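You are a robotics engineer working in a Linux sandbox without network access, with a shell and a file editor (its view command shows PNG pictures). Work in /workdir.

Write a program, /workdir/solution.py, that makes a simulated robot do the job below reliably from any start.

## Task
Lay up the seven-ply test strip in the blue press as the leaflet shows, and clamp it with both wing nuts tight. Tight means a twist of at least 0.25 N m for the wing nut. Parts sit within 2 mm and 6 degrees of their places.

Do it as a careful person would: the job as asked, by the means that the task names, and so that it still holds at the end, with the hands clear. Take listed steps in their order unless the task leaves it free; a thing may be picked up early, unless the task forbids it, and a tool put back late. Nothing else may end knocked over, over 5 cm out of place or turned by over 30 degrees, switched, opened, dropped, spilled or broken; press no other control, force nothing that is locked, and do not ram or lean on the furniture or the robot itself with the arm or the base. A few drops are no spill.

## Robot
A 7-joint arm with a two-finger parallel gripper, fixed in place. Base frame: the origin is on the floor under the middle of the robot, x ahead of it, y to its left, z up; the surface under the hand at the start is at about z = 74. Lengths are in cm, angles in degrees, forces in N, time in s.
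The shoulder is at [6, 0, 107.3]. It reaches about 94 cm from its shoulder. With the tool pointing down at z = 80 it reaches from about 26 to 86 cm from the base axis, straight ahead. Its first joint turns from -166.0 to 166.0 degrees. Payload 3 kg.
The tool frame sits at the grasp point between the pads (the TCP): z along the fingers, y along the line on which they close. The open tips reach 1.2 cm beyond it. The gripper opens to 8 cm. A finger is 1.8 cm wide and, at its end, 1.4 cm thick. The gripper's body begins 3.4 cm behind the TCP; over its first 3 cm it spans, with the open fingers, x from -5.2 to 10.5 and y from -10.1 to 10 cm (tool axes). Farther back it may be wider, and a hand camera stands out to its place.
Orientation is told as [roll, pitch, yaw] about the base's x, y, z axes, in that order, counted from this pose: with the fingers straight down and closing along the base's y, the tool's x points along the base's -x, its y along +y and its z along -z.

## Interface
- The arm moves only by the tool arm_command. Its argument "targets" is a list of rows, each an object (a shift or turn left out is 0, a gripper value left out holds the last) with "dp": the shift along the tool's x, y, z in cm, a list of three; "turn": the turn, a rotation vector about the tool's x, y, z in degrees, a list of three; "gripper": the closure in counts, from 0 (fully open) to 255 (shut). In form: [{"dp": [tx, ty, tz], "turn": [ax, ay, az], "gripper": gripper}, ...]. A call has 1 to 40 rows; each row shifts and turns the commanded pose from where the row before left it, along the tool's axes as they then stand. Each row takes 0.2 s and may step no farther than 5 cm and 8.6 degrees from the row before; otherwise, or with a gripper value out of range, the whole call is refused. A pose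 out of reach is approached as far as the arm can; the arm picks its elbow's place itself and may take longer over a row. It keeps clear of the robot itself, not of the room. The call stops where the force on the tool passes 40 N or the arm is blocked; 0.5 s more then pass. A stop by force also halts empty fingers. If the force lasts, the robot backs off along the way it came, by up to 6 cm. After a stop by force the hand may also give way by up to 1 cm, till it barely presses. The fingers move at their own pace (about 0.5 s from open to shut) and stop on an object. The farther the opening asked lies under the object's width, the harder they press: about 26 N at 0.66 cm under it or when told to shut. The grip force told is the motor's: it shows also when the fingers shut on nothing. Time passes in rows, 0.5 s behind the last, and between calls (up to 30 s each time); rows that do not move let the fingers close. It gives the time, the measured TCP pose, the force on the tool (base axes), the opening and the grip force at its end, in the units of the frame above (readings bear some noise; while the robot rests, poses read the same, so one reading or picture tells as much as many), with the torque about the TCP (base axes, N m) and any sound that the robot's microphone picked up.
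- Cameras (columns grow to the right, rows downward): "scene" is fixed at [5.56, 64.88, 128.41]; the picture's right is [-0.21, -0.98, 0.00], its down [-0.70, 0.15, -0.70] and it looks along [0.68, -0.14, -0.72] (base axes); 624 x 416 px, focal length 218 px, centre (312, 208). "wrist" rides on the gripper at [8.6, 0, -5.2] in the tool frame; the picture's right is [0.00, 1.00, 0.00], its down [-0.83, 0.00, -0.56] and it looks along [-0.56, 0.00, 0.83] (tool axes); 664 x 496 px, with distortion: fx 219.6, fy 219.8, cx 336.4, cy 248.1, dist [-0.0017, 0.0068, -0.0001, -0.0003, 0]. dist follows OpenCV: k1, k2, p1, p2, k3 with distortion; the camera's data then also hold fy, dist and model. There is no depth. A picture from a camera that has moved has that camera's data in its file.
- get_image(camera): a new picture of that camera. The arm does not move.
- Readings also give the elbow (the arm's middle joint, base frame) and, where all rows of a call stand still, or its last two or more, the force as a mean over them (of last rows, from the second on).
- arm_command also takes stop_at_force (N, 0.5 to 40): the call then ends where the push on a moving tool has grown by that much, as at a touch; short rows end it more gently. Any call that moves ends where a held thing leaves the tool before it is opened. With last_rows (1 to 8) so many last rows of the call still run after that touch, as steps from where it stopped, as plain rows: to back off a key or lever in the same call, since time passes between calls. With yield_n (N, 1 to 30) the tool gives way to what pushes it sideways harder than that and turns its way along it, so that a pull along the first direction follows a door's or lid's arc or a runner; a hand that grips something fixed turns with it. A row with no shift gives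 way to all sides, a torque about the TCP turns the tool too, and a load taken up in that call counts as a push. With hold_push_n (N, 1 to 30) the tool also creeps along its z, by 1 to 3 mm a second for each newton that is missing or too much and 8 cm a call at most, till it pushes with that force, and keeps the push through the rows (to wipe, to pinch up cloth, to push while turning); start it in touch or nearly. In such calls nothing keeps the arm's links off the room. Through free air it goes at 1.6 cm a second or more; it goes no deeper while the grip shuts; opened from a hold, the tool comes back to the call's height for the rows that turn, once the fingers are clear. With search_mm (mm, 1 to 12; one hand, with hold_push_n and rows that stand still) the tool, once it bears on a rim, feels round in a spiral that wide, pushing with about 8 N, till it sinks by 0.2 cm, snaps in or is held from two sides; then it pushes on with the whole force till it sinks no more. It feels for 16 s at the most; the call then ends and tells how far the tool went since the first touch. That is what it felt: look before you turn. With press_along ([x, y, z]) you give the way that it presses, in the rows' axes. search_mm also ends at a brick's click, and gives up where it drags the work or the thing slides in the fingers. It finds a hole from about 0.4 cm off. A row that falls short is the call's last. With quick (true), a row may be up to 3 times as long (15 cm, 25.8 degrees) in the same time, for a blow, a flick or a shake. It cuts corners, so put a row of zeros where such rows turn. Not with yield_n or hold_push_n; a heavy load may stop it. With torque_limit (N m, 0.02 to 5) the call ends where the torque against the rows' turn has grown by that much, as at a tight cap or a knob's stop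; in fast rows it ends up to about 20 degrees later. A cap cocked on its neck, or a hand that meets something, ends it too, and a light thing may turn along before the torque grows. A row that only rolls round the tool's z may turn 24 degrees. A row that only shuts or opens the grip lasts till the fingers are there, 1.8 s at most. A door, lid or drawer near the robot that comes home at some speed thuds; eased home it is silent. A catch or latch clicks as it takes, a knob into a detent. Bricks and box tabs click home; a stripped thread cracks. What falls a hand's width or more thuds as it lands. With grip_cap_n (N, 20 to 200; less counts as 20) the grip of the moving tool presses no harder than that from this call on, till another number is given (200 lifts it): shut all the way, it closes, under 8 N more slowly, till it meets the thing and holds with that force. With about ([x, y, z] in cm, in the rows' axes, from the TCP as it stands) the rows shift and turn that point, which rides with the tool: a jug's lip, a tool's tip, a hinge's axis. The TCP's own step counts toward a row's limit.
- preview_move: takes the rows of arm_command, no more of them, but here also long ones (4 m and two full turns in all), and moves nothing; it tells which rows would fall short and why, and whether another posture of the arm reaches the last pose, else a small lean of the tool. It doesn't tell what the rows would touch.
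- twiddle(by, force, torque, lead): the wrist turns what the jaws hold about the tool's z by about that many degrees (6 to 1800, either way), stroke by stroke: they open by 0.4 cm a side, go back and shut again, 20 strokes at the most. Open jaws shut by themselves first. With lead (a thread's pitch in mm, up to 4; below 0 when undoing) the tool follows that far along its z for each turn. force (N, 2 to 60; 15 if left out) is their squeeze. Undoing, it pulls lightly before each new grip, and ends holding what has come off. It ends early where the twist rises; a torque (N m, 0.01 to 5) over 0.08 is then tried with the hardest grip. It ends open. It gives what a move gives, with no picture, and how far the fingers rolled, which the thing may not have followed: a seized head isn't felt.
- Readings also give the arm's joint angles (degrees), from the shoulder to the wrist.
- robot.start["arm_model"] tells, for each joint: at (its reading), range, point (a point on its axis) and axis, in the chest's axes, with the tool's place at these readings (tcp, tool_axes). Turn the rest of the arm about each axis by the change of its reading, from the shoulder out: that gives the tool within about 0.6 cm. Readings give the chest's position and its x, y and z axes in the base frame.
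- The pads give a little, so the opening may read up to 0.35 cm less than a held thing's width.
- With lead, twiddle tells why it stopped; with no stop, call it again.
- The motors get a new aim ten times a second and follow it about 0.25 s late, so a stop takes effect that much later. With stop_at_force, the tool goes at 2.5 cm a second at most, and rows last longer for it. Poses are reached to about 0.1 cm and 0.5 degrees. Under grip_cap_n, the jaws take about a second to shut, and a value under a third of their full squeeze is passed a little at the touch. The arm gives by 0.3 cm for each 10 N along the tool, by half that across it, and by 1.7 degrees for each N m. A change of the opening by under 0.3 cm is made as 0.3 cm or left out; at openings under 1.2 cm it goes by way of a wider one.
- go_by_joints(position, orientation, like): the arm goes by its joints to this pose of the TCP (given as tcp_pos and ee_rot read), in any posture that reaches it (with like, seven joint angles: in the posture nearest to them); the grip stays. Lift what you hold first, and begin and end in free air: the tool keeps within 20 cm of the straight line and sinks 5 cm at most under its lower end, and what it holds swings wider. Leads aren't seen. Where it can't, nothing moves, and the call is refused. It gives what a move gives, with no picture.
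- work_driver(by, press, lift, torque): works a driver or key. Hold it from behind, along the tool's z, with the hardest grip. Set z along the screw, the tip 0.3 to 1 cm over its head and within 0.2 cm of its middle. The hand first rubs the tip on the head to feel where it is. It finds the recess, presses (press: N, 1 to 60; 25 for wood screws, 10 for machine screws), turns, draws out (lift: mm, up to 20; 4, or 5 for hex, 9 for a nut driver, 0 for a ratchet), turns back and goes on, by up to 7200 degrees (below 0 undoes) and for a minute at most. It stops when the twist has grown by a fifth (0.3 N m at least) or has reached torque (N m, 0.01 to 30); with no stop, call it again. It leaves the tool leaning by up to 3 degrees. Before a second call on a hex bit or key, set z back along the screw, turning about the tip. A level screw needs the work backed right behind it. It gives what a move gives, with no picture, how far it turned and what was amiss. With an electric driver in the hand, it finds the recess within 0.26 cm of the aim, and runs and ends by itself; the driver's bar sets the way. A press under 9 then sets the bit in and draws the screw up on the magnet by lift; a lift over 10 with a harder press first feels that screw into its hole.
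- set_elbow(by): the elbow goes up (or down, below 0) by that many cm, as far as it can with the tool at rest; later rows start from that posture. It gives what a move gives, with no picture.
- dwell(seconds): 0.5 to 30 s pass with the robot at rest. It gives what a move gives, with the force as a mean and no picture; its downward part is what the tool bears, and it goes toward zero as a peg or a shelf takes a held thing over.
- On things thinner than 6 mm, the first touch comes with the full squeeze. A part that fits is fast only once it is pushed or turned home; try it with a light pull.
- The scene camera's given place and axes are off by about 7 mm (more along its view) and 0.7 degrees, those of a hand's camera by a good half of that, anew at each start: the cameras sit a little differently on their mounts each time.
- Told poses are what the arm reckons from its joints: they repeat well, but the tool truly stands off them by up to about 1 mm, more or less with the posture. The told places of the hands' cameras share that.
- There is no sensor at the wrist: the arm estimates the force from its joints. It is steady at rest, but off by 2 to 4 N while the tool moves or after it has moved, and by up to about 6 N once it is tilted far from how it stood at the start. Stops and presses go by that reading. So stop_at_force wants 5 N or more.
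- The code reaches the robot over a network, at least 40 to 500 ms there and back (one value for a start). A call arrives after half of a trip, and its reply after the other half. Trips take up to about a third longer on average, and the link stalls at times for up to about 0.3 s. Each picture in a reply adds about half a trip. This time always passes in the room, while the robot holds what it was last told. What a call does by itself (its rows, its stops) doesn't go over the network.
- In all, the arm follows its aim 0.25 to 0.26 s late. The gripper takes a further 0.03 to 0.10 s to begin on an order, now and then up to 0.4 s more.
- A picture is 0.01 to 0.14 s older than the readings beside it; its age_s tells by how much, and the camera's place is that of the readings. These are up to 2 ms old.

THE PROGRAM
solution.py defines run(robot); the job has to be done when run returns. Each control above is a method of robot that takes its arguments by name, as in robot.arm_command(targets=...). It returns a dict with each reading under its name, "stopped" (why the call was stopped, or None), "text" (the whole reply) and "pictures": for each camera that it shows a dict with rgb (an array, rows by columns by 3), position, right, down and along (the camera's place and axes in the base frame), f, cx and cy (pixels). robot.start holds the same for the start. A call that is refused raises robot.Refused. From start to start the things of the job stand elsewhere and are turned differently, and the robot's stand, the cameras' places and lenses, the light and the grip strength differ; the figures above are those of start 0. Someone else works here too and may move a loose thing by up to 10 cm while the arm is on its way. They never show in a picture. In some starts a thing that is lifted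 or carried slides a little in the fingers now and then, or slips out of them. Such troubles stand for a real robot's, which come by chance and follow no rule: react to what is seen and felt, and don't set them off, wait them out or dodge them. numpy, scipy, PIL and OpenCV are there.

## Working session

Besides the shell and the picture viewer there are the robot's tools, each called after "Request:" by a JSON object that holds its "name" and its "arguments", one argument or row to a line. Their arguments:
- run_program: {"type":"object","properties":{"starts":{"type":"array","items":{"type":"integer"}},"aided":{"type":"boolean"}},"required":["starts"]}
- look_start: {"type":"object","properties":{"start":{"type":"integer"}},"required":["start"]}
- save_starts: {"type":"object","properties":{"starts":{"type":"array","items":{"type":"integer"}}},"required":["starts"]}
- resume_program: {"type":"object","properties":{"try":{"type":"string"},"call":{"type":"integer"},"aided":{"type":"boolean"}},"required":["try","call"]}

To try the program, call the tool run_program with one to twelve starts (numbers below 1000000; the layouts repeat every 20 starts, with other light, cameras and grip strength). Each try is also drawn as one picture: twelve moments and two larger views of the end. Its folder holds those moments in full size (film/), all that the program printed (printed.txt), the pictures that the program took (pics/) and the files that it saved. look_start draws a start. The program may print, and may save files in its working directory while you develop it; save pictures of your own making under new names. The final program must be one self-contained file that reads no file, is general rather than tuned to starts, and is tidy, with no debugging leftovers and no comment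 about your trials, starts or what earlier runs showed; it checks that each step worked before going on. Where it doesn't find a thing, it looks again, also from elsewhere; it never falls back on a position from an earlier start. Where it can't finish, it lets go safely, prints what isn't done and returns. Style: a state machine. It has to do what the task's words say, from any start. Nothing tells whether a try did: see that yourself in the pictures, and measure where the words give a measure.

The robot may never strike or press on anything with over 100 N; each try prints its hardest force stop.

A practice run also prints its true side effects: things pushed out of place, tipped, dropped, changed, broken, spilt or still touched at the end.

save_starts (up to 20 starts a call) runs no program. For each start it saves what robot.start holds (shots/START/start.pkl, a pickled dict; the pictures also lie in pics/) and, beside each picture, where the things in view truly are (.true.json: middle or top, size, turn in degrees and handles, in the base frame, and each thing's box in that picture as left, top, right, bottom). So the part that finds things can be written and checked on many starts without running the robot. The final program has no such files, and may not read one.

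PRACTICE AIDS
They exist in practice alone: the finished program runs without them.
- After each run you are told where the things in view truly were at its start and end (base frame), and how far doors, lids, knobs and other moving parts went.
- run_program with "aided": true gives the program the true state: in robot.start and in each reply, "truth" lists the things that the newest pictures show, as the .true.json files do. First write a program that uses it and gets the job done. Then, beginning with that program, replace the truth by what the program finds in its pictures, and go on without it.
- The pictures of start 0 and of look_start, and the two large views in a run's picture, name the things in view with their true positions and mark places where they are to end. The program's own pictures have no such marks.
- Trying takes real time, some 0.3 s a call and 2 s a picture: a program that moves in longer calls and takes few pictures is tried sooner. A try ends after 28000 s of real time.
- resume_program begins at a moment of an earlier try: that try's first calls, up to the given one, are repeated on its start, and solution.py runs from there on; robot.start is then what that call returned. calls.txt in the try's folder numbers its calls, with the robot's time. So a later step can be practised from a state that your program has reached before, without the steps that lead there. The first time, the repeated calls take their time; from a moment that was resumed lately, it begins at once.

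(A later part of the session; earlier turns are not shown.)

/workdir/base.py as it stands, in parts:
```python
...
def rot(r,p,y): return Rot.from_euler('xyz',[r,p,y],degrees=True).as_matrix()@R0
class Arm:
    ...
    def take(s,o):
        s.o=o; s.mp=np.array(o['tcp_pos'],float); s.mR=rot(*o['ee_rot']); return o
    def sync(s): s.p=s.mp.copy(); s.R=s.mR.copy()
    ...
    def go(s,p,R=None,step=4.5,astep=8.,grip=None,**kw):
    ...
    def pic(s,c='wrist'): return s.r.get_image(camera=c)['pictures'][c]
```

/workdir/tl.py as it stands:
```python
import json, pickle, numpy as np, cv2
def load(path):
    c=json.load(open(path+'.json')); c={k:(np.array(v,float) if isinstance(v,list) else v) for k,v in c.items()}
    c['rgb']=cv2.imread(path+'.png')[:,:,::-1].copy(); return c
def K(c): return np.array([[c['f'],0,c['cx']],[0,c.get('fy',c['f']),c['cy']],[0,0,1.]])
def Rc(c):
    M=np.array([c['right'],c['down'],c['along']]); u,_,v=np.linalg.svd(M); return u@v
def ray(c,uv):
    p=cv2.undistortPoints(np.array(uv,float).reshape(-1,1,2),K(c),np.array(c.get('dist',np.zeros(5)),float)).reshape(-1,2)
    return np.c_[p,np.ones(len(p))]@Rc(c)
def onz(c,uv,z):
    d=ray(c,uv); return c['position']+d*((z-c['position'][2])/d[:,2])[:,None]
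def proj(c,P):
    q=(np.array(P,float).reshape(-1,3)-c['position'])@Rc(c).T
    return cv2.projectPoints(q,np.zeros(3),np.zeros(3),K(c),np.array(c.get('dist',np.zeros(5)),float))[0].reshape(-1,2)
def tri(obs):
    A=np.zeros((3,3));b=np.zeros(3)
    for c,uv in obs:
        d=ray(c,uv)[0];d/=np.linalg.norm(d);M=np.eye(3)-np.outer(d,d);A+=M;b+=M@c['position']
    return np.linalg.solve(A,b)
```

View /workdir/v/b.png

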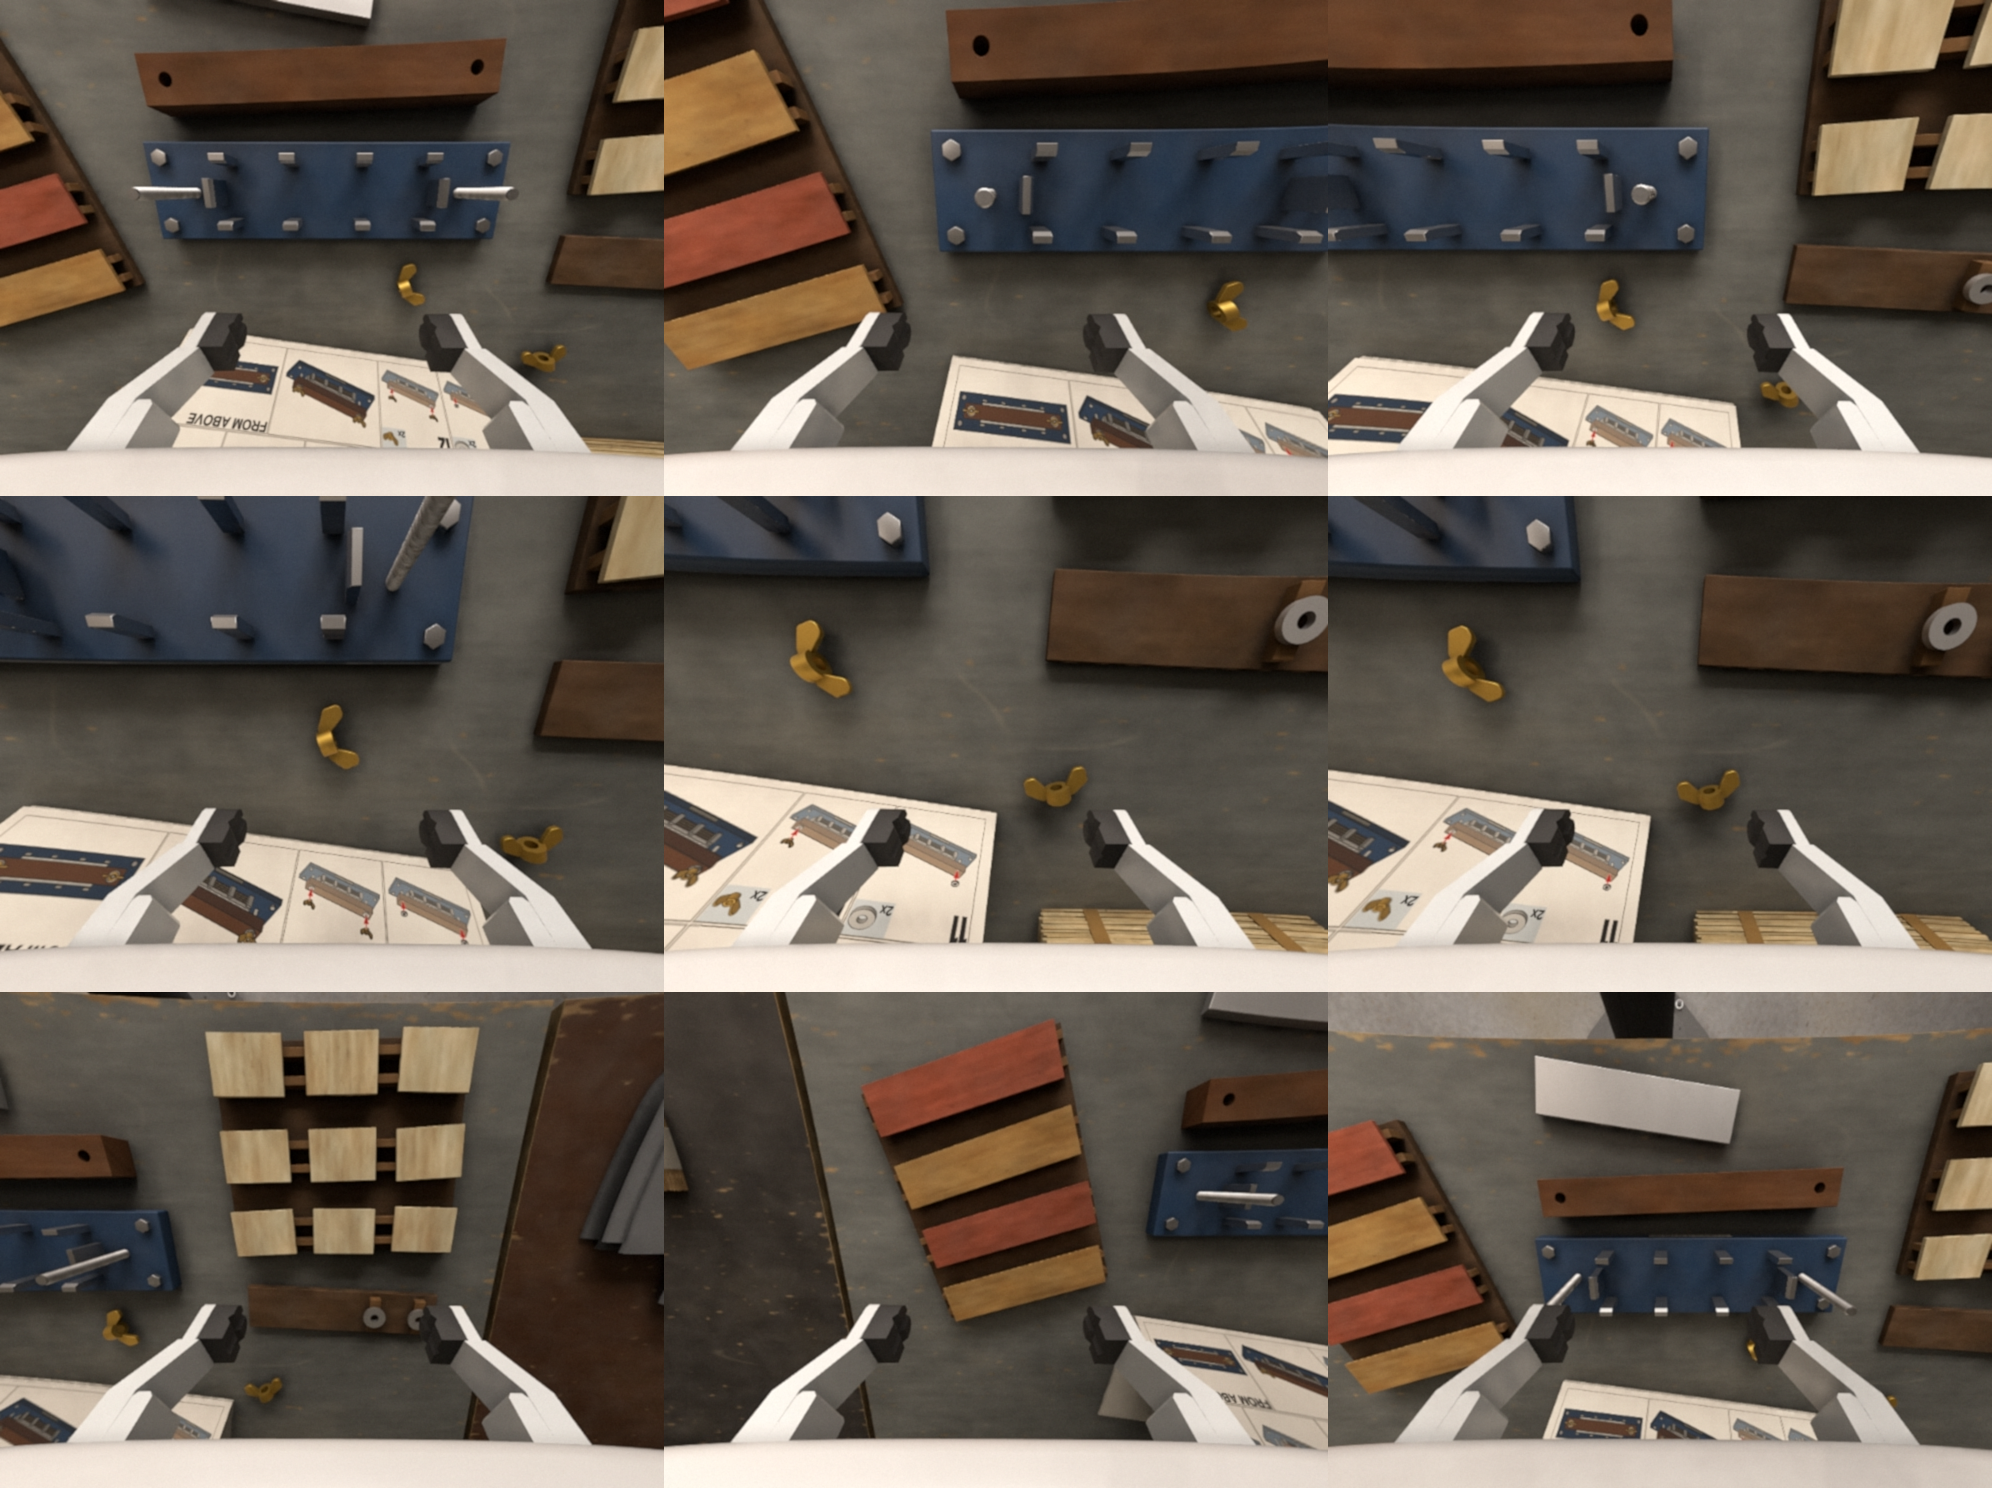

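View /workdir/v/a.png

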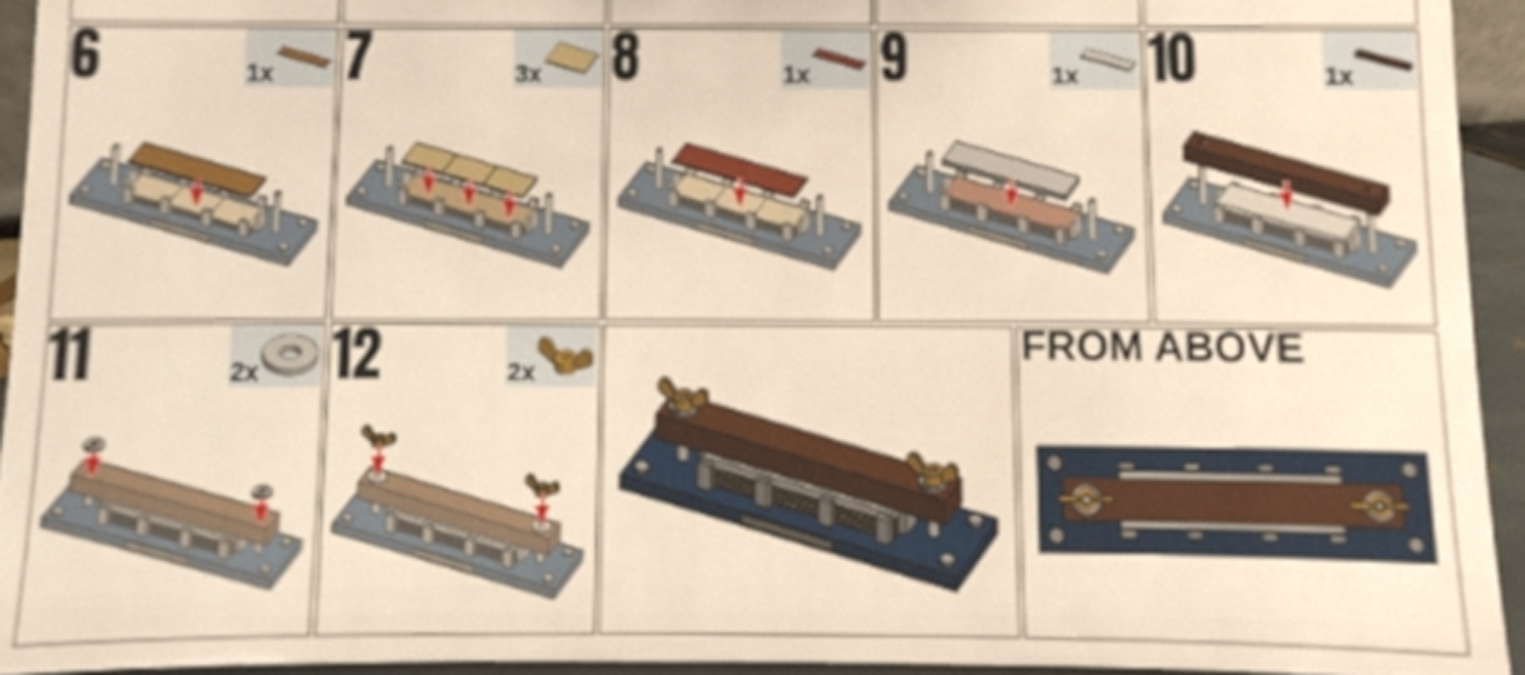

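```bash
cd /workdir; ls runs/002_start5/film; python3 -c "
import cv2,glob
for f in sorted(glob.glob('runs/002_start5/film/*.png'))[:3]+['runs/002_start5/film.png']: print(f,cv2.imread(f).shape)"
```

```text
00_0s.png
01_6s.png
02_6s.png
03_12s.png
04_19s.png
05_26s.png
06_26s.png
07_31s.png
08_36s.png
09_44s.png
10_44s.png
11_48s.png
runs/002_start5/film/00_0s.png (400, 640, 3)
runs/002_start5/film/01_6s.png (400, 640, 3)
runs/002_start5/film/02_6s.png (400, 640, 3)
runs/002_start5/film.png (1000, 1280, 3)
```

View /workdir/runs/002_start5/film.png

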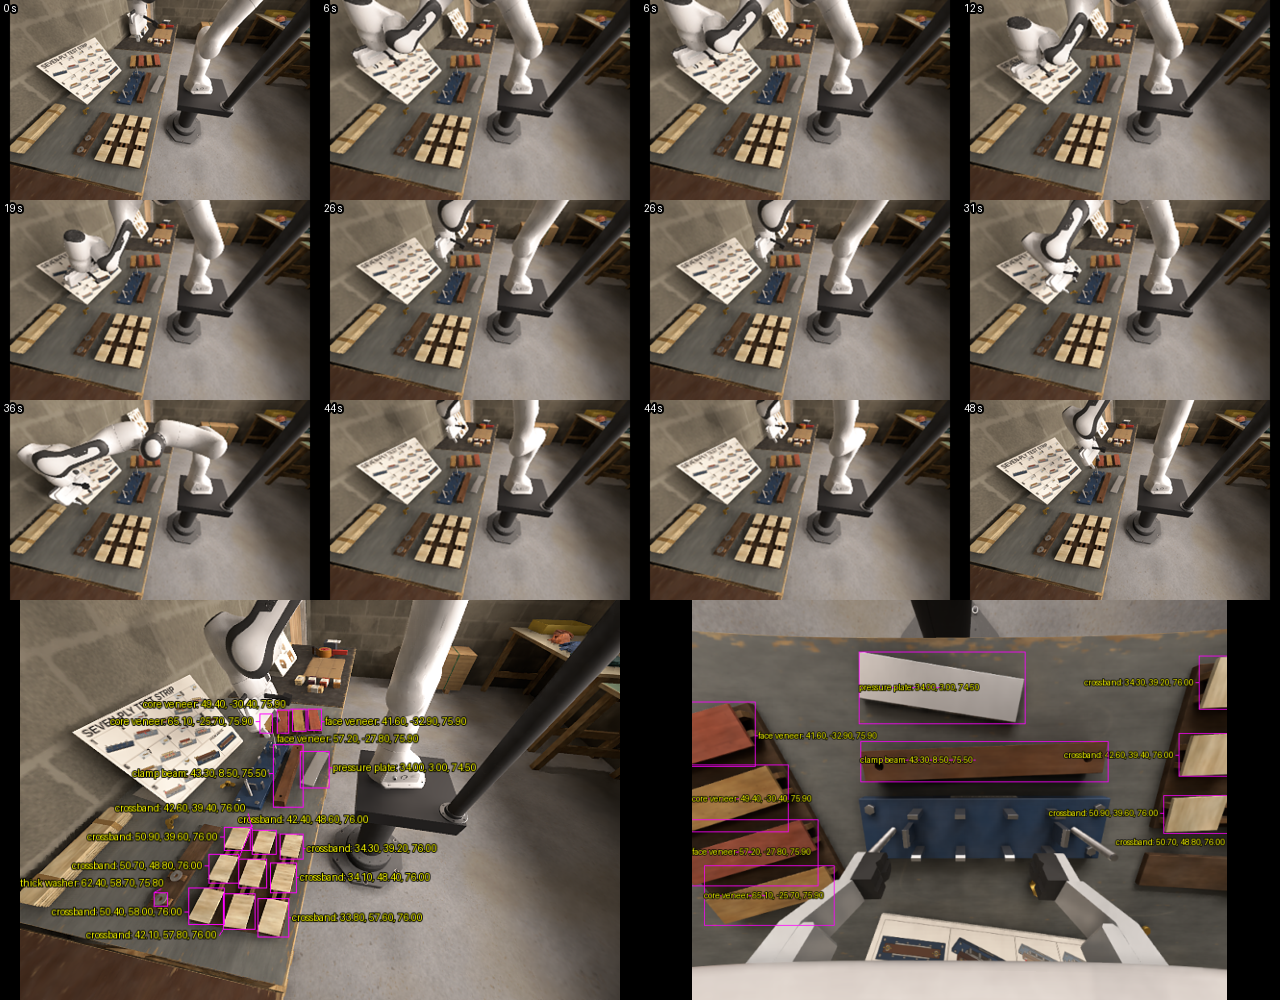

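```bash
cd /workdir; python3 -c "
from base import *
from tl import *
np.set_printoptions(precision=3,suppress=True,linewidth=150)
for i in range(20):
    d=pickle.load(open(f'shots/{i}/start.pkl','rb')); c=d['pictures']['wrist']; R=rot(*d['ee_rot'])
    print(i,R.T@(c['position']-d['tcp_pos']),Rot.from_matrix(R.T@Rc(c).T).as_euler('xyz',degrees=True), d['pictures']['scene']['position'], d['pictures']['scene']['f'],c['age_s'])
"
cat > ex2.py <<'EOF'
def run(robot):
    np.set_printoptions(precision=3,suppress=True,linewidth=200)
    a=Arm(robot)
    C=np.array([8.6,0,-5.2])
    a.go([50,8,92],rot(0,0,90))
    def raw(rows,tag,**kw):
        o=a.take(robot.arm_command(targets=rows,**kw)); print(tag,o['tcp_pos'],o['ee_rot'],o['wrist_force'],o['gripper_width'],o['time_s'],o['joint angles'])
    for i in range(3): raw([{}],'zero')
    for i in range(4): raw([{'dp':[0.03,0,0]}],'x.03')
    for i in range(4): raw([{'dp':[-0.1,0,0]}],'x-.1')
    for i in range(4): raw([{'dp':[0,0.05,0]}],'y.05')
    for i in range(4): raw([{'dp':[0,0,0.05]}],'z.05')
    for i in range(4): raw([{'turn':[0,0,0.15]}],'rz.15')
    for i in range(4): raw([{'turn':[0,0,-0.3]}],'rz-.3')
    for i in range(4): raw([{'turn':[0,0.2,0]}],'ry.2')
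    for i in range(3):
        raw([{'dp':[0,0,1]}]*3,'down3'); raw([{'dp':[0,0,-1]}]*3,'up3')
    for i in range(3):
        raw([{'dp':[0,4,0]}]*3,'y12'); raw([{'dp':[0,-4,0]}]*3,'y-12')
    a.sync()
    def look(cam,R):
        o=a.go(np.array(cam)-R@C,R); a.pic()
    for g in (0,40,80,120,160,200,255,0):
        raw([{'gripper':g}],'grip %d'%g); a.pic()
    for cam,r in (([53,-2,97],(0,0,90)),([53,-12,95],(0,0,90)),([53,8,95],(0,0,90)),([53,18,97],(0,0,-90)),([53,28,95],(0,0,-90)),([53,8,95],(0,0,-90)),([42,8,97],(0,0,0)),([42,-4,94],(0,0,0)),([42,20,94],(0,0,0)),([36,8,90],(0,-20,0)),([36,-4,88],(0,-25,0)),([36,20,88],(0,-25,0)),([52,8,104],(0,30,0))):
        look(cam,rot(*r))
    a.go([50,20,100],rot(0,0,0))
    for cam,r in (([56,19,88],(0,0,0)),([64,10,88],(0,0,90)),([64,19,92],(0,25,0)),([64,28,90],(0,0,-90))):
        a.go(a.p+[0,0,8]); R=rot(*r); a.go(np.array(cam)-R@C+[0,0,8],R);look(np.array(cam)+[0,0,3],rot(*r))
    a.go(a.p+[0,0,10])
    for cam,r in (([53,53,88],(0,0,0)),([57,45,88],(0,0,60)),([44,54,84+4],(0,-20,0))):
        look(cam,rot(*r))
    a.go([42,52,102],rot(0,0,0)); a.pic('scene')
    for y in (45,90,135):
        a.go([42,52,102],rot(0,0,y)); a.pic('scene')
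EOF
cat base.py ex2.py > solution.py
```

```text
0 [ 8.68  0.   -5.16] [-34.213   0.006  90.061] [  5.56  64.88 128.41] 218.1 0.026
1 [ 8.67   0.015 -5.16 ] [-34.245   0.05   90.076] [ 39.93  64.75 128.23] 209.1 0.03
2 [ 8.699 -0.08  -5.135] [-34.279  -0.032  89.959] [  5.22  64.63 128.31] 209.1 0.115
3 [ 8.56 -0.06 -5.1 ] [-34.257  -0.035  90.058] [  4.99 -49.54 144.33] 241.5 0.018
4 [ 8.66 -0.07 -5.14] [-34.187   0.011  90.05 ] [ 39.91  64.77 128.23] 209.1 0.03
5 [ 8.589 -0.009 -5.115] [-34.263   0.066  90.057] [ 22.08  64.49 128.37] 209.1 0.03
6 [ 8.58  0.02 -5.15] [-34.18    0.022  89.971] [ 22.17  64.74 144.24] 210.5 0.084
7 [ 8.64  -0.065 -5.13 ] [-34.208  -0.04   89.96 ] [ 40.   -49.29 144.59] 278.6 0.025
8 [ 8.68   0.045 -5.13 ] [-34.192  -0.004  90.05 ] [  5.09  49.72 144.24] 209.1 0.109
9 [ 8.7    0.058 -5.09 ] [-34.208  -0.023  89.992] [ 39.87  64.88 128.2 ] 209.1 0.036
10 [ 8.56   0.021 -5.11 ] [-34.2     0.062  90.063] [ 39.9  -49.21 128.83] 239.8 0.02
11 [ 8.68  0.05 -5.13] [-34.253  -0.047  90.018] [  5.49  64.89 144.36] 209.1 0.095
12 [ 8.671 -0.08  -5.105] [-34.269  -0.043  89.99 ] [ 39.81  64.72 128.26] 209.1 0.044
13 [ 8.691  0.07  -5.125] [-34.232  -0.096  89.975] [ 22.32  49.84 144.27] 209.1 0.113
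14 [ 8.65 -0.02 -5.15] [-34.292  -0.069  90.   ] [ 40.04 -49.41 144.43] 267.2 0.045
15 [ 8.55  0.02 -5.14] [-34.264   0.081  90.091] [ 39.96  64.59 144.3 ] 209.1 0.048
16 [ 8.641 -0.07  -5.135] [-34.211  -0.059  90.056] [ 40.16 -49.68 128.27] 271.8 0.02
17 [ 8.69 -0.02 -5.14] [-34.154  -0.031  90.001] [  5.53  64.57 128.54] 319.3 0.092
18 [ 8.63  0.05 -5.14] [-34.345  -0.003  90.132] [ 22.41 -64.46 144.55] 286.3 0.042
19 [ 8.72 -0.04 -5.14] [-34.167  -0.021  90.108] [ 39.84  64.85 128.21] 209.1 0.029
```

Request:
{"name": "run_program", "arguments": {
  "starts": [5],
  "aided": true
}}

```text
start 5: the program ran to its end; ended at 110 s after 118 calls; force stops 0; side effects: none; picture: runs/003_start5/film.png
truly, at the start (base frame, cm): face veneer middle [41.6, -32.9, 75.9], turned -74.0 degrees; crossband middle [33.8, 57.6, 76.0], turned -91.0 degrees; crossband middle [34.1, 48.4, 76.0], turned -89.0 degrees; crossband middle [34.3, 39.2, 76.0], turned -90.0 degrees; core veneer middle [49.4, -30.4, 75.9], turned -72.0 degrees; crossband middle [42.1, 57.8, 76.0], turned -86.0 degrees; crossband middle [42.4, 48.6, 76.0], turned -88.0 degrees; crossband middle [42.6, 39.4, 76.0], turned -88.0 degrees; core veneer middle [65.1, -25.7, 75.9], turned -73.0 degrees; crossband middle [50.4, 58.0, 76.0], turned -91.0 degrees; crossband middle [50.7, 48.8, 76.0], turned -90.0 degrees; crossband middle [50.9, 39.6, 76.0], turned -87.0 degrees; face veneer middle [57.2, -27.8, 75.9], turned -73.0 degrees; pressure plate middle [34.0, 3.0, 74.5], turned -98.0 degrees; clamp beam middle [43.3, 8.5, 75.5], turned -88.0 degrees; thick washer middle [62.4, 58.7, 75.8], turned -93.0 degrees
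truly, at the end (base frame, cm): face veneer middle [41.6, -32.9, 75.9], turned -74.0 degrees; crossband middle [33.8, 57.6, 76.0], turned -91.0 degrees; crossband middle [34.1, 48.4, 76.0], turned -89.0 degrees; crossband middle [34.3, 39.2, 76.0], turned -90.0 degrees; core veneer middle [49.4, -30.4, 75.9], turned -72.0 degrees; crossband middle [42.1, 57.8, 76.0], turned -86.0 degrees; crossband middle [42.4, 48.6, 76.0], turned -88.0 degrees; crossband middle [42.6, 39.4, 76.0], turned -88.0 degrees; core veneer middle [65.1, -25.7, 75.9], turned -73.0 degrees; crossband middle [50.4, 58.0, 76.0], turned -91.0 degrees; crossband middle [50.7, 48.8, 76.0], turned -90.0 degrees; crossband middle [50.9, 39.6, 76.0], turned -87.0 degrees; face veneer middle [57.2, -27.8, 75.9], turned -73.0 degrees; pressure plate middle [34.0, 3.0, 74.5], turned -98.0 degrees; clamp beam middle [43.3, 8.5, 75.5], turned -88.0 degrees; thick washer middle [62.4, 58.7, 75.8], turned -93.0 degrees
91  10.16 113.57] -> [ 52.88  10.22 113.55] [0.1, -0.7, -86.3] err [-0.03  0.06 -0.02] 0.1 None [-0.7, -1.0, 0.2] 8.0 90.4 [-56.6, 90.3, 126.0, 117.0, -72.5, 122.2, -208.5]
go [69.6  19.   91.65] -> [ 53.26  10.49 112.97] [-0.3, -0.1, -84.2] err [-16.34  -8.51  21.32] 87.12 None [-2.1, 0.4, 0.3] 8.0 91.2 [-49.9, 98.8, 130.6, 116.2, -78.7, 130.4, -208.6]
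go [69.6  19.   86.65] -> [ 53.24  10.6  112.85] [-0.3, -0.3, -84.2] err [-16.36  -8.4   26.2 ] 87.17 None [-1.4, -0.9, 0.6] 8.0 92.1 [-49.9, 98.8, 130.4, 116.2, -78.8, 130.4, -208.6]
go [ 53.24  10.6  120.85] -> [ 53.29  10.66 120.92] [-0.4, -0.2, -84.1] err [0.05 0.06 0.07] 0.17 None [-2.0, -0.8, 0.3] 8.0 93.7 [-44.1, 90.5, 136.8, 105.1, -74.7, 135.3, -208.6]
go [64.  19.4 92.8] -> [ 58.53  14.78 106.92] [-0.6, -0.1, -87.4] err [-5.47 -4.62 14.12] 2.67 None [-1.4, 0.1, 0.4] 8.0 95.2 [-46.4, 98.6, 121.3, 111.4, -86.2, 122.6, -208.8]
go [64.  19.4 87.8] -> [ 59.64  15.9  102.74] [-0.3, 0.4, -88.4] err [-4.36 -3.5  14.94] 1.68 None [-1.4, 0.0, 1.7] 8.0 96.2 [-48.1, 98.9, 115.5, 112.5, -88.2, 116.7, -208.6]
go [ 59.64  15.9  112.74] -> [ 59.64  15.91 112.73] [-0.4, 0.4, -88.4] err [ 0.    0.01 -0.01] 0.1 None [-2.9, -0.2, -0.3] 8.0 98.0 [-42.3, 91.0, 124.1, 102.9, -81.9, 123.2, -208.7]
go [61.6 53.  82.8] -> [ 59.69  16.26 112.42] [-0.4, 0.4, -87.5] err [ -1.91 -36.74  29.62] 87.5 None [-2.2, -1.2, 1.2] 8.0 99.0 [-36.1, 98.9, 130.7, 102.9, -89.9, 131.2, -208.8]
go [61.3  52.45 82.8 ] -> [ 59.69  16.24 112.43] [-0.4, 0.4, -87.5] err [ -1.61 -36.21  29.63] 147.5 None [-2.3, -1.0, 1.2] 8.0 100.2 [-36.1, 98.8, 130.6, 102.8, -89.8, 131.3, -208.8]
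go [53.86 54.   86.05] -> [ 59.66  16.4  112.38] [-0.4, 0.4, -87.4] err [  5.8  -37.6   26.33] 89.35 None [-1.9, -0.9, 1.7] 8.0 101.4 [-36.0, 98.8, 130.5, 102.9, -89.8, 131.2, -208.7]
go [ 42  52 102] -> [ 59.57  16.55 112.32] [-0.4, 0.4, -87.4] err [ 17.57 -35.45  10.32] 87.4 None [-2.3, -0.9, 1.5] 8.0 102.5 [-36.0, 98.9, 130.5, 103.0, -89.7, 131.1, -208.5]
go [ 42  52 102] -> [ 59.57  16.54 112.32] [-0.4, 0.4, -87.4] err [ 17.57 -35.46  10.32] 132.4 None [-2.3, -0.9, 1.5] 8.0 103.7 [-36.0, 98.9, 130.5, 103.0, -89.7, 131.1, -208.5]
go [ 42  52 102] -> [ 59.57  16.54 112.32] [-0.4, 0.4, -87.4] err [ 17.57 -35.46  10.32] 177.4 None [-2.2, -0.9, 1.6] 8.0 104.8 [-36.0, 98.9, 130.5, 103.0, -89.7, 131.1, -208.5]
go [ 42  52 102] -> [ 41.81  51.86 101.85] [0.2, 0.2, 135.0] err [-0.19 -0.14 -0.15] 0.28 None [-1.2, 0.3, 0.5] 8.0 109.4 [-6.6, 73.5, 97.1, 98.4, -72.6, 94.6, -41.6]
```

```bash
cd /workdir; cut -c1-210 runs/003*/printed.txt; ls runs/003*/pics/*.png | xargs -n1 basename | tr '\n' ' '
```

```text
go [50  8 92] -> [49.98  7.98 91.97] [0.2, 0.2, 90.2] err [-0.02 -0.02 -0.03] 0.35 None [-2.0, 0.5, 0.3] 8.0 3.1 [16.1, -2.3, -5.8, 146.8, -0.6, 35.7, -79.4]
zero [50.01, 7.98, 91.95] [0.2, 0.1, 89.9] [-1.9, 0.1, -0.2] 8.0 4.0 [16.0, -2.2, -5.8, 146.8, -0.5, 35.7, -79.2]
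zero [50.01, 7.98, 91.96] [0.2, 0.1, 90.0] [-1.9, 0.1, -0.2] 8.0 4.8 [16.0, -2.2, -5.8, 146.8, -0.5, 35.7, -79.2]
zero [50.01, 7.98, 91.95] [0.2, 0.1, 89.9] [-1.9, 0.2, -0.1] 8.0 5.7 [16.0, -2.2, -5.8, 146.8, -0.5, 35.7, -79.2]
x.03 [50.01, 7.98, 91.95] [0.2, 0.1, 89.9] [-1.8, 0.1, -0.2] 8.0 6.6 [16.0, -2.2, -5.8, 146.8, -0.5, 35.7, -79.2]
x.03 [50.01, 7.98, 91.95] [0.2, 0.1, 89.9] [-2.0, 0.2, -0.2] 8.0 7.5 [16.0, -2.2, -5.8, 146.8, -0.5, 35.7, -79.2]
x.03 [50.01, 7.98, 91.95] [0.2, 0.1, 89.9] [-1.9, 0.0, -0.3] 8.0 8.4 [16.0, -2.2, -5.8, 146.8, -0.5, 35.7, -79.2]
x.03 [50.0, 7.88, 91.96] [0.2, 0.1, 89.9] [-2.2, 0.4, -0.2] 8.0 9.3 [16.0, -2.2, -5.8, 146.8, -0.5, 35.7, -79.4]
x-.1 [49.99, 7.98, 91.96] [0.2, 0.1, 89.9] [-2.0, 0.5, -0.3] 8.0 10.2 [16.0, -2.2, -5.8, 146.8, -0.5, 35.7, -79.2]
x-.1 [49.97, 8.1, 91.93] [0.2, 0.1, 89.9] [-1.3, 0.3, -0.1] 8.0 11.0 [16.1, -2.2, -5.7, 146.8, -0.5, 35.7, -79.1]
x-.1 [49.96, 8.19, 91.94] [0.2, 0.1, 90.0] [-1.5, 0.1, 0.0] 8.0 11.9 [16.2, -2.2, -5.6, 146.8, -0.5, 35.7, -79.0]
x-.1 [49.94, 8.3, 91.96] [0.2, 0.1, 90.0] [-2.1, 0.0, -0.1] 8.0 12.8 [16.2, -2.2, -5.5, 146.8, -0.5, 35.7, -78.8]
y.05 [49.95, 8.29, 91.96] [0.2, 0.1, 89.9] [-2.1, 0.2, -0.2] 8.0 13.7 [16.2, -2.2, -5.5, 146.8, -0.5, 35.7, -78.9]
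y.05 [49.95, 8.29, 91.96] [0.2, 0.1, 89.9] [-2.1, 0.0, -0.3] 8.0 14.5 [16.2, -2.2, -5.5, 146.8, -0.5, 35.7, -78.9]
y.05 [49.83, 8.3, 91.96] [0.2, 0.1, 89.9] [-1.4, 0.6, -0.3] 8.0 15.4 [16.2, -2.4, -5.5, 147.0, -0.5, 35.6, -78.8]
y.05 [49.83, 8.3, 91.95] [0.2, 0.1, 89.9] [-1.4, 0.5, -0.5] 8.0 16.3 [16.2, -2.4, -5.5, 147.0, -0.5, 35.6, -78.8]
z.05 [49.83, 8.3, 91.95] [0.2, 0.1, 89.9] [-1.5, 0.6, -0.5] 8.0 17.2 [16.2, -2.4, -5.5, 147.0, -0.5, 35.6, -78.8]
z.05 [49.77, 8.27, 91.89] [0.2, 0.1, 89.9] [-1.6, 0.5, -0.5] 8.0 18.1 [16.2, -2.4, -5.5, 147.1, -0.5, 35.5, -78.8]
z.05 [49.77, 8.27, 91.89] [0.2, 0.1, 89.9] [-1.6, 0.5, -0.5] 8.0 19.1 [16.2, -2.4, -5.5, 147.1, -0.5, 35.5, -78.8]
z.05 [49.77, 8.28, 91.77] [0.2, 0.1, 89.9] [-2.2, 0.3, -0.3] 8.0 19.9 [16.2, -2.2, -5.5, 147.1, -0.5, 35.3, -78.8]
rz.15 [49.78, 8.28, 91.79] [0.2, 0.1, 89.9] [-2.3, 0.4, -0.2] 8.0 20.8 [16.2, -2.2, -5.5, 147.1, -0.5, 35.3, -78.8]
rz.15 [49.78, 8.28, 91.78] [0.2, 0.1, 89.9] [-2.3, 0.3, -0.1] 8.0 21.7 [16.2, -2.2, -5.5, 147.1, -0.5, 35.3, -78.8]
rz.15 [49.78, 8.28, 91.78] [0.2, 0.1, 89.4] [-1.8, 0.4, -0.3] 8.0 22.6 [16.2, -2.2, -5.5, 147.1, -0.5, 35.3, -78.4]
rz.15 [49.78, 8.28, 91.78] [0.2, 0.1, 89.4] [-1.9, 0.4, -0.3] 8.0 23.4 [16.2, -2.2, -5.5, 147.1, -0.5, 35.3, -78.3]
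rz-.3 [49.78, 8.28, 91.78] [0.2, 0.1, 89.4] [-1.7, 0.4, -0.4] 8.0 24.3 [16.2, -2.2, -5.5, 147.1, -0.5, 35.3, -78.3]
rz-.3 [49.78, 8.28, 91.78] [0.2, 0.1, 89.9] [-1.5, -0.1, -0.3] 8.0 25.2 [16.2, -2.2, -5.5, 147.1, -0.5, 35.3, -78.8]
rz-.3 [49.78, 8.28, 91.78] [0.2, 0.1, 89.9] [-1.7, -0.1, -0.3] 8.0 26.1 [16.2, -2.2, -5.5, 147.1, -0.5, 35.3, -78.8]
rz-.3 [49.78, 8.28, 91.78] [0.2, 0.1, 90.5] [-1.6, -0.3, -0.5] 8.0 27.0 [16.2, -2.2, -5.5, 147.1, -0.5, 35.3, -79.4]
ry.2 [49.78, 8.28, 91.78] [0.2, 0.1, 90.4] [-1.6, -0.1, -0.4] 8.0 27.9 [16.2, -2.2, -5.5, 147.1, -0.5, 35.3, -79.3]
ry.2 [49.78, 8.28, 91.78] [0.2, 0.1, 90.4] [-1.7, 0.0, -0.4] 8.0 28.8 [16.2, -2.2, -5.5, 147.1, -0.5, 35.3, -79.3]
ry.2 [49.77, 8.29, 91.78] [0.1, 0.6, 90.5] [-1.9, -0.2, -0.8] 8.0 29.6 [16.2, -2.2, -5.4, 147.1, -1.4, 35.3, -78.5]
ry.2 [49.77, 8.29, 91.78] [0.1, 0.6, 90.4] [-2.1, -0.3, -0.6] 8.0 30.8 [16.2, -2.2, -5.4, 147.1, -1.4, 35.3, -78.5]
down3 [49.83, 8.29, 88.8] [0.1, 0.6, 90.4] [-3.2, 0.2, -1.9] 8.0 32.0 [16.1, 2.2, -5.3, 147.6, -0.7, 30.4, -79.0]
up3 [49.76, 8.3, 91.8] [0.1, 0.6, 90.5] [-0.2, -0.5, -0.3] 8.0 33.4 [16.0, -2.3, -5.2, 147.2, -1.4, 35.4, -78.5]
down3 [49.74, 8.28, 88.82] [0.1, 0.6, 90.4] [-0.3, -0.7, -0.3] 8.0 34.6 [16.0, 2.0, -5.1, 147.8, -0.8, 30.4, -78.9]
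up3 [49.83, 8.28, 91.79] [0.1, 0.6, 90.5] [-1.7, -0.9, -0.3] 8.0 35.9 [15.8, -2.2, -5.1, 147.1, -1.4, 35.3, -78.6]
down3 [49.77, 8.28, 88.72] [0.1, 0.6, 90.4] [-0.1, -1.6, 0.8] 8.0 37.2 [15.8, 2.2, -5.0, 147.7, -0.8, 30.3, -79.0]
up3 [49.79, 8.25, 91.76] [0.1, 0.6, 90.5] [-0.7, -0.4, -1.3] 8.0 38.4 [15.7, -2.2, -4.9, 147.1, -1.4, 35.3, -78.6]
y12 [37.76, 8.21, 91.8] [-0.2, 0.6, 90.4] [-2.2, 0.7, 0.6] 8.0 39.7 [16.6, -22.3, -2.4, 168.2, -2.8, 34.1, -73.7]
y-12 [49.84, 8.25, 91.74] [0.3, 0.6, 90.4] [-1.7, -0.8, -0.1] 8.0 41.2 [15.8, -2.1, -5.1, 147.0, -1.3, 35.5, -78.6]
y12 [37.72, 8.19, 91.74] [0.0, 0.6, 90.4] [-0.7, 1.8, 1.1] 8.0 42.6 [16.7, -22.2, -2.6, 168.1, -2.8, 34.2, -73.8]
y-12 [49.78, 8.31, 91.7] [0.4, 0.6, 90.4] [-2.1, 0.7, 0.1] 8.0 43.9 [16.0, -2.0, -5.2, 146.9, -1.3, 35.6, -78.6]
y12 [37.79, 8.17, 91.75] [-0.2, 0.6, 90.4] [-3.8, 0.2, -0.5] 8.0 45.2 [16.8, -22.2, -2.7, 168.2, -3.0, 34.1, -73.6]
y-12 [49.8, 8.29, 91.71] [0.4, 0.6, 90.5] [-0.7, 0.8, 0.4] 8.0 46.5 [16.2, -2.0, -5.4, 146.9, -1.3, 35.6, -78.7]
grip 0 [49.76, 8.28, 91.74] [0.1, 0.6, 90.4] [-0.9, 1.0, 0.8] 8.0 47.4 [16.2, -2.2, -5.4, 147.2, -1.4, 35.3, -78.6]
grip 40 [49.76, 8.28, 91.73] [0.1, 0.6, 90.4] [-1.0, 0.9, 1.0] 6.7 48.8 [16.2, -2.2, -5.4, 147.2, -1.4, 35.3, -78.6]
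grip 80 [49.76, 8.28, 91.73] [0.1, 0.6, 90.4] [-0.8, 0.9, 0.7] 5.5 49.9 [16.2, -2.2, -5.4, 147.2, -1.4, 35.3, -78.6]
grip 120 [49.76, 8.28, 91.73] [0.1, 0.6, 90.4] [-1.0, 0.7, 0.8] 4.2 51.3 [16.2, -2.2, -5.4, 147.2, -1.4, 35.3, -78.6]
grip 160 [49.76, 8.28, 91.74] [0.1, 0.6, 90.4] [-1.0, 0.9, 1.0] 3.0 52.6 [16.2, -2.2, -5.4, 147.2, -1.4, 35.3, -78.6]
grip 200 [49.76, 8.28, 91.73] [0.1, 0.6, 90.4] [-0.8, 0.8, 0.9] 1.71 54.0 [16.2, -2.2, -5.4, 147.2, -1.4, 35.3, -78.6]
grip 255 [49.76, 8.28, 91.73] [0.1, 0.6, 90.4] [-0.8, 0.8, 0.7] 0.0 55.6 [16.2, -2.2, -5.4, 147.2, -1.4, 35.3, -78.6]
grip 0 [49.76, 8.28, 91.73] [0.1, 0.6, 90.4] [-0.9, 0.8, 0.8] 8.0 57.3 [16.2, -2.2, -5.4, 147.2, -1.4, 35.3, -78.6]
go [53.   6.6 91.8] -> [53.03  6.55 91.84] [-0.2, 0.0, 90.0] err [ 0.03 -0.05  0.04] 0.2 None [-2.1, 0.2, -1.2] 8.0 58.5 [14.7, 1.8, -6.7, 141.9, 0.3, 36.1, -82.3]
go [53.  -3.4 89.8] -> [52.92 -3.38 89.88] [-0.3, -0.1, 90.0] err [-0.08  0.02  0.08] 0.32 None [0.8, 0.7, 0.4] 8.0 60.1 [7.9, 3.9, -11.9, 143.2, 1.7, 32.7, -95.4]
go [53.  16.6 89.8] -> [53.03 16.63 89.66] [0.2, 0.5, 90.2] err [ 0.03  0.03 -0.14] 0.57 None [-1.0, -0.3, 0.1] 8.0 62.1 [20.3, 8.2, -0.8, 137.4, -0.5, 34.8, -70.2]
go [53.   9.4 91.8] -> [53.    9.41 91.79] [0.1, 0.4, -90.2] err [ 0.    0.01 -0.01] 0.46 None [-1.9, -1.3, 0.2] 8.0 69.8 [-73.0, 90.9, 97.3, 133.9, -85.5, 95.5, -208.8]
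go [53.  19.4 89.8] -> [52.93 19.37 89.72] [-0.1, -0.3, -90.2] err [-0.07 -0.03 -0.08] 0.37 None [-1.7, -0.3, 0.2] 8.0 71.3 [-58.2, 81.5, 91.5, 128.8, -82.5, 86.2, -199.4]
go [53.  -0.6 89.8] -> [53.01  9.25 89.74] [0.1, -0.2, -89.8] err [ 0.01  9.85 -0.06] 0.3 None [-1.0, 1.0, 1.1] 8.0 73.3 [-72.5, 98.7, 96.7, 134.3, -91.8, 101.0, -209.1]
go [50.6  8.  91.8] -> [53.01  9.27 89.75] [0.0, -0.2, -89.8] err [ 2.41  1.27 -2.05] 89.8 None [-1.1, 1.0, 0.9] 8.0 74.5 [-72.4, 98.7, 96.7, 134.2, -91.8, 101.0, -209.0]
go [50.6 -4.  88.8] -> [52.92  9.27 89.75] [0.0, -0.2, -89.8] err [ 2.32 13.27  0.95] 89.8 None [-1.1, 1.7, 0.8] 8.0 75.7 [-72.6, 98.7, 96.7, 134.4, -91.7, 101.0, -209.0]
go [50.6 20.  88.8] -> [52.92  9.27 89.75] [0.0, -0.2, -89.8] err [  2.32 -10.73   0.95] 89.8 None [-1.1, 1.8, 0.7] 8.0 76.8 [-72.5, 98.7, 96.7, 134.4, -91.7, 101.0, -209.0]
go [45.86  8.   88.05] -> [52.92  9.27 89.75] [0.0, -0.2, -89.8] err [7.06 1.27 1.7 ] 91.5 None [-1.3, 1.7, 0.8] 8.0 78.0 [-72.5, 98.7, 96.7, 134.4, -91.7, 101.0, -209.0]
go [45.99 -4.   86.92] -> [52.92  9.27 89.75] [0.0, -0.2, -89.8] err [ 6.93 13.27  2.83] 92.45 None [-1.2, 1.7, 0.7] 8.0 79.2 [-72.5, 98.7, 96.7, 134.4, -91.7, 101.0, -209.0]
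go [45.99 20.   86.92] -> [52.76  9.55 89.75] [0.1, -0.8, -89.3] err [  6.77 -10.45   2.83] 91.83 None [-1.3, 0.5, 1.0] 8.0 80.3 [-72.1, 98.3, 96.7, 134.6, -91.8, 101.2, -208.9]
go [56.85  8.   95.2 ] -> [52.73  9.65 89.87] [0.1, -0.7, -89.3] err [-4.12  1.65 -5.33] 93.39 None [-1.2, 0.0, 0.2] 8.0 81.5 [-71.9, 98.3, 96.8, 134.5, -91.6, 101.2, -208.8]
go [ 50  20 100] -> [52.73  9.64 89.87] [0.1, -0.7, -89.3] err [  2.73 -10.36 -10.13] 89.3 None [-1.2, 0.0, 0.2] 8.0 82.7 [-72.0, 98.3, 96.8, 134.5, -91.6, 101.2, -208.8]
go [52.73  9.64 97.87] -> [52.69  9.65 97.79] [0.1, -0.7, -89.3] err [-0.04  0.01 -0.08] 0.0 None [-0.8, -0.6, -0.6] 8.0 83.7 [-71.2, 87.7, 104.8, 131.9, -78.8, 99.9, -208.8]
go [64.6 19.  90.8] -> [52.87  9.77 97.75] [0.2, -0.6, -88.4] err [-11.73  -9.23   6.95] 88.4 None [-1.8, -0.6, 0.4] 8.0 84.6 [-67.7, 98.7, 108.1, 131.3, -85.0, 109.8, -208.6]
go [64.6 19.  85.8] -> [52.85  9.94 97.73] [0.1, -0.7, -87.9] err [-11.75  -9.06  11.93] 87.9 None [-1.1, -0.4, -0.6] 8.0 85.5 [-67.4, 98.5, 108.1, 131.3, -84.9, 109.8, -208.8]
go [ 52.85   9.94 105.73] -> [ 52.89  10.03 105.74] [0.1, -0.7, -87.8] err [0.04 0.09 0.01] 0.1 None [-1.5, -0.8, 0.8] 8.0 87.1 [-64.9, 90.2, 115.8, 125.6, -74.9, 111.4, -208.8]
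go [64.  18.6 90.8] -> [ 52.94  10.09 105.54] [0.1, -0.7, -86.4] err [-11.06  -8.51  14.74] 176.4 None [-1.3, -0.7, 1.2] 8.0 87.9 [-60.4, 98.8, 119.4, 125.3, -80.2, 119.4, -208.6]
go [64.  18.6 85.8] -> [ 52.91  10.16 105.57] [0.1, -0.7, -86.4] err [-11.09  -8.44  19.77] 176.4 None [-1.2, -0.9, 0.8] 8.0 88.8 [-60.3, 98.6, 119.3, 125.2, -80.2, 119.4, -208.5]
go [ 52.91  10.16 113.57] -> [ 52.88  10.22 113.55] [0.1, -0.7, -86.3] err [-0.03  0.06 -0.02] 0.1 None [-0.7, -1.0, 0.2] 8.0 90.4 [-56.6, 90.3, 126.0, 117.0, -72.5, 122.2, -208.5]
go [69.6  19.   91.65] -> [ 53.26  10.49 112.97] [-0.3, -0.1, -84.2] err [-16.34  -8.51  21.32] 87.12 None [-2.1, 0.4, 0.3] 8.0 91.2 [-49.9, 98.8, 130.6, 116.2, -78.7, 130.4, -208.6]
go [69.6  19.   86.65] -> [ 53.24  10.6  112.85] [-0.3, -0.3, -84.2] err [-16.36  -8.4   26.2 ] 87.17 None [-1.4, -0.9, 0.6] 8.0 92.1 [-49.9, 98.8, 130.4, 116.2, -78.8, 130.4, -208.6]
go [ 53.24  10.6  120.85] -> [ 53.29  10.66 120.92] [-0.4, -0.2, -84.1] err [0.05 0.06 0.07] 0.17 None [-2.0, -0.8, 0.3] 8.0 93.7 [-44.1, 90.5, 136.8, 105.1, -74.7, 135.3, -208.6]
go [64.  19.4 92.8] -> [ 58.53  14.78 106.92] [-0.6, -0.1, -87.4] err [-5.47 -4.62 14.12] 2.67 None [-1.4, 0.1, 0.4] 8.0 95.2 [-46.4, 98.6, 121.3, 111.4, -86.2, 122.6, -208.8]
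go [64.  19.4 87.8] -> [ 59.64  15.9  102.74] [-0.3, 0.4, -88.4] err [-4.36 -3.5  14.94] 1.68 None [-1.4, 0.0, 1.7] 8.0 96.2 [-48.1, 98.9, 115.5, 112.5, -88.2, 116.7, -208.6]
go [ 59.64  15.9  112.74] -> [ 59.64  15.91 112.73] [-0.4, 0.4, -88.4] err [ 0.    0.01 -0.01] 0.1 None [-2.9, -0.2, -0.3] 8.0 98.0 [-42.3, 91.0, 124.1, 102.9, -81.9, 123.2, -208.7]
go [61.6 53.  82.8] -> [ 59.69  16.26 112.42] [-0.4, 0.4, -87.5] err [ -1.91 -36.74  29.62] 87.5 None [-2.2, -1.2, 1.2] 8.0 99.0 [-36.1, 98.9, 130.7, 102.9, -89.9, 131.2, -208.8]
go [61.3  52.45 82.8 ] -> [ 59.69  16.24 112.43] [-0.4, 0.4, -87.5] err [ -1.61 -36.21  29.63] 147.5 None [-2.3, -1.0, 1.2] 8.0 100.2 [-36.1, 98.8, 130.6, 102.8, -89.8, 131.3, -208.8]
go [53.86 54.   86.05] -> [ 59.66  16.4  112.38] [-0.4, 0.4, -87.4] err [  5.8  -37.6   26.33] 89.35 None [-1.9, -0.9, 1.7] 8.0 101.4 [-36.0, 98.8, 130.5, 102.9, -89.8, 131.2, -208.7]
go [ 42  52 102] -> [ 59.57  16.55 112.32] [-0.4, 0.4, -87.4] err [ 17.57 -35.45  10.32] 87.4 None [-2.3, -0.9, 1.5] 8.0 102.5 [-36.0, 98.9, 130.5, 103.0, -89.7, 131.1, -208.5]
go [ 42  52 102] -> [ 59.57  16.54 112.32] [-0.4, 0.4, -87.4] err [ 17.57 -35.46  10.32] 132.4 None [-2.3, -0.9, 1.5] 8.0 103.7 [-36.0, 98.9, 130.5, 103.0, -89.7, 131.1, -208.5]
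go [ 42  52 102] -> [ 59.57  16.54 112.32] [-0.4, 0.4, -87.4] err [ 17.57 -35.46  10.32] 177.4 None [-2.2, -0.9, 1.6] 8.0 104.8 [-36.0, 98.9, 130.5, 103.0, -89.7, 131.1, -208.5]
go [ 42  52 102] -> [ 41.81  51.86 101.85] [0.2, 0.2, 135.0] err [-0.19 -0.14 -0.15] 0.28 None [-1.2, 0.3, 0.5] 8.0 109.4 [-6.6, 73.5, 97.1, 98.4, -72.6, 94.6, -41.6]
000_scene.png 000_wrist.png 054_wrist.png 057_wrist.png 059_wrist.png 061_wrist.png 063_wrist.png 066_wrist.png 068_wrist.png 070_wrist.png 072_wrist.png 075_wrist.png 077_wrist.png 080_wrist.png 082_wrist.png 084_wrist.png 086_wrist.png 089_wrist.png 091_wrist.png 093_wrist.png 095_wrist.png 097_wrist.png 100_wrist.png 105_wrist.png 110_wrist.png 115_wrist.png 119_wrist.png 123_wrist.png 125_wrist.png 127_wrist.png 129_scene.png 131_scene.png 133_scene.png 135_scene.png 
```

```bash
cd /workdir; cat > mont.py <<'EOF'
import sys,cv2,numpy as np,glob
# mont.py run cols scale ids...
run=sorted(glob.glob('runs/%s*'%sys.argv[1]))[0]; cols=int(sys.argv[2]); sc=float(sys.argv[3])
ims=[]
for a in sys.argv[4:]:
    crop=None
    if ':' in a: a,c=a.split(':'); crop=list(map(int,c.split(',')))
    f=glob.glob(run+'/pics/%03d_*.png'%int(a))[0]; im=cv2.imread(f)
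    if crop: im=im[crop[1]:crop[3],crop[0]:crop[2]]
    im=cv2.resize(im,None,fx=sc,fy=sc,interpolation=cv2.INTER_CUBIC if sc>1 else cv2.INTER_AREA)
    cv2.putText(im,a,(4,16),0,0.55,(0,255,0),1); ims.append(im)
h=max(i.shape[0] for i in ims);w=max(i.shape[1] for i in ims)
ims=[np.pad(i,((0,h-i.shape[0]),(0,w-i.shape[1]),(0,0))) for i in ims]
while len(ims)%cols: ims.append(ims[0]*0)
cv2.imwrite('v/m.png',np.vstack([np.hstack(ims[k:k+cols]) for k in range(0,len(ims),cols)]))
EOF
python3 mont.py 003 3 0.9 54 59 68 72 75 77 80 82 135
```

```text
(no output)
```

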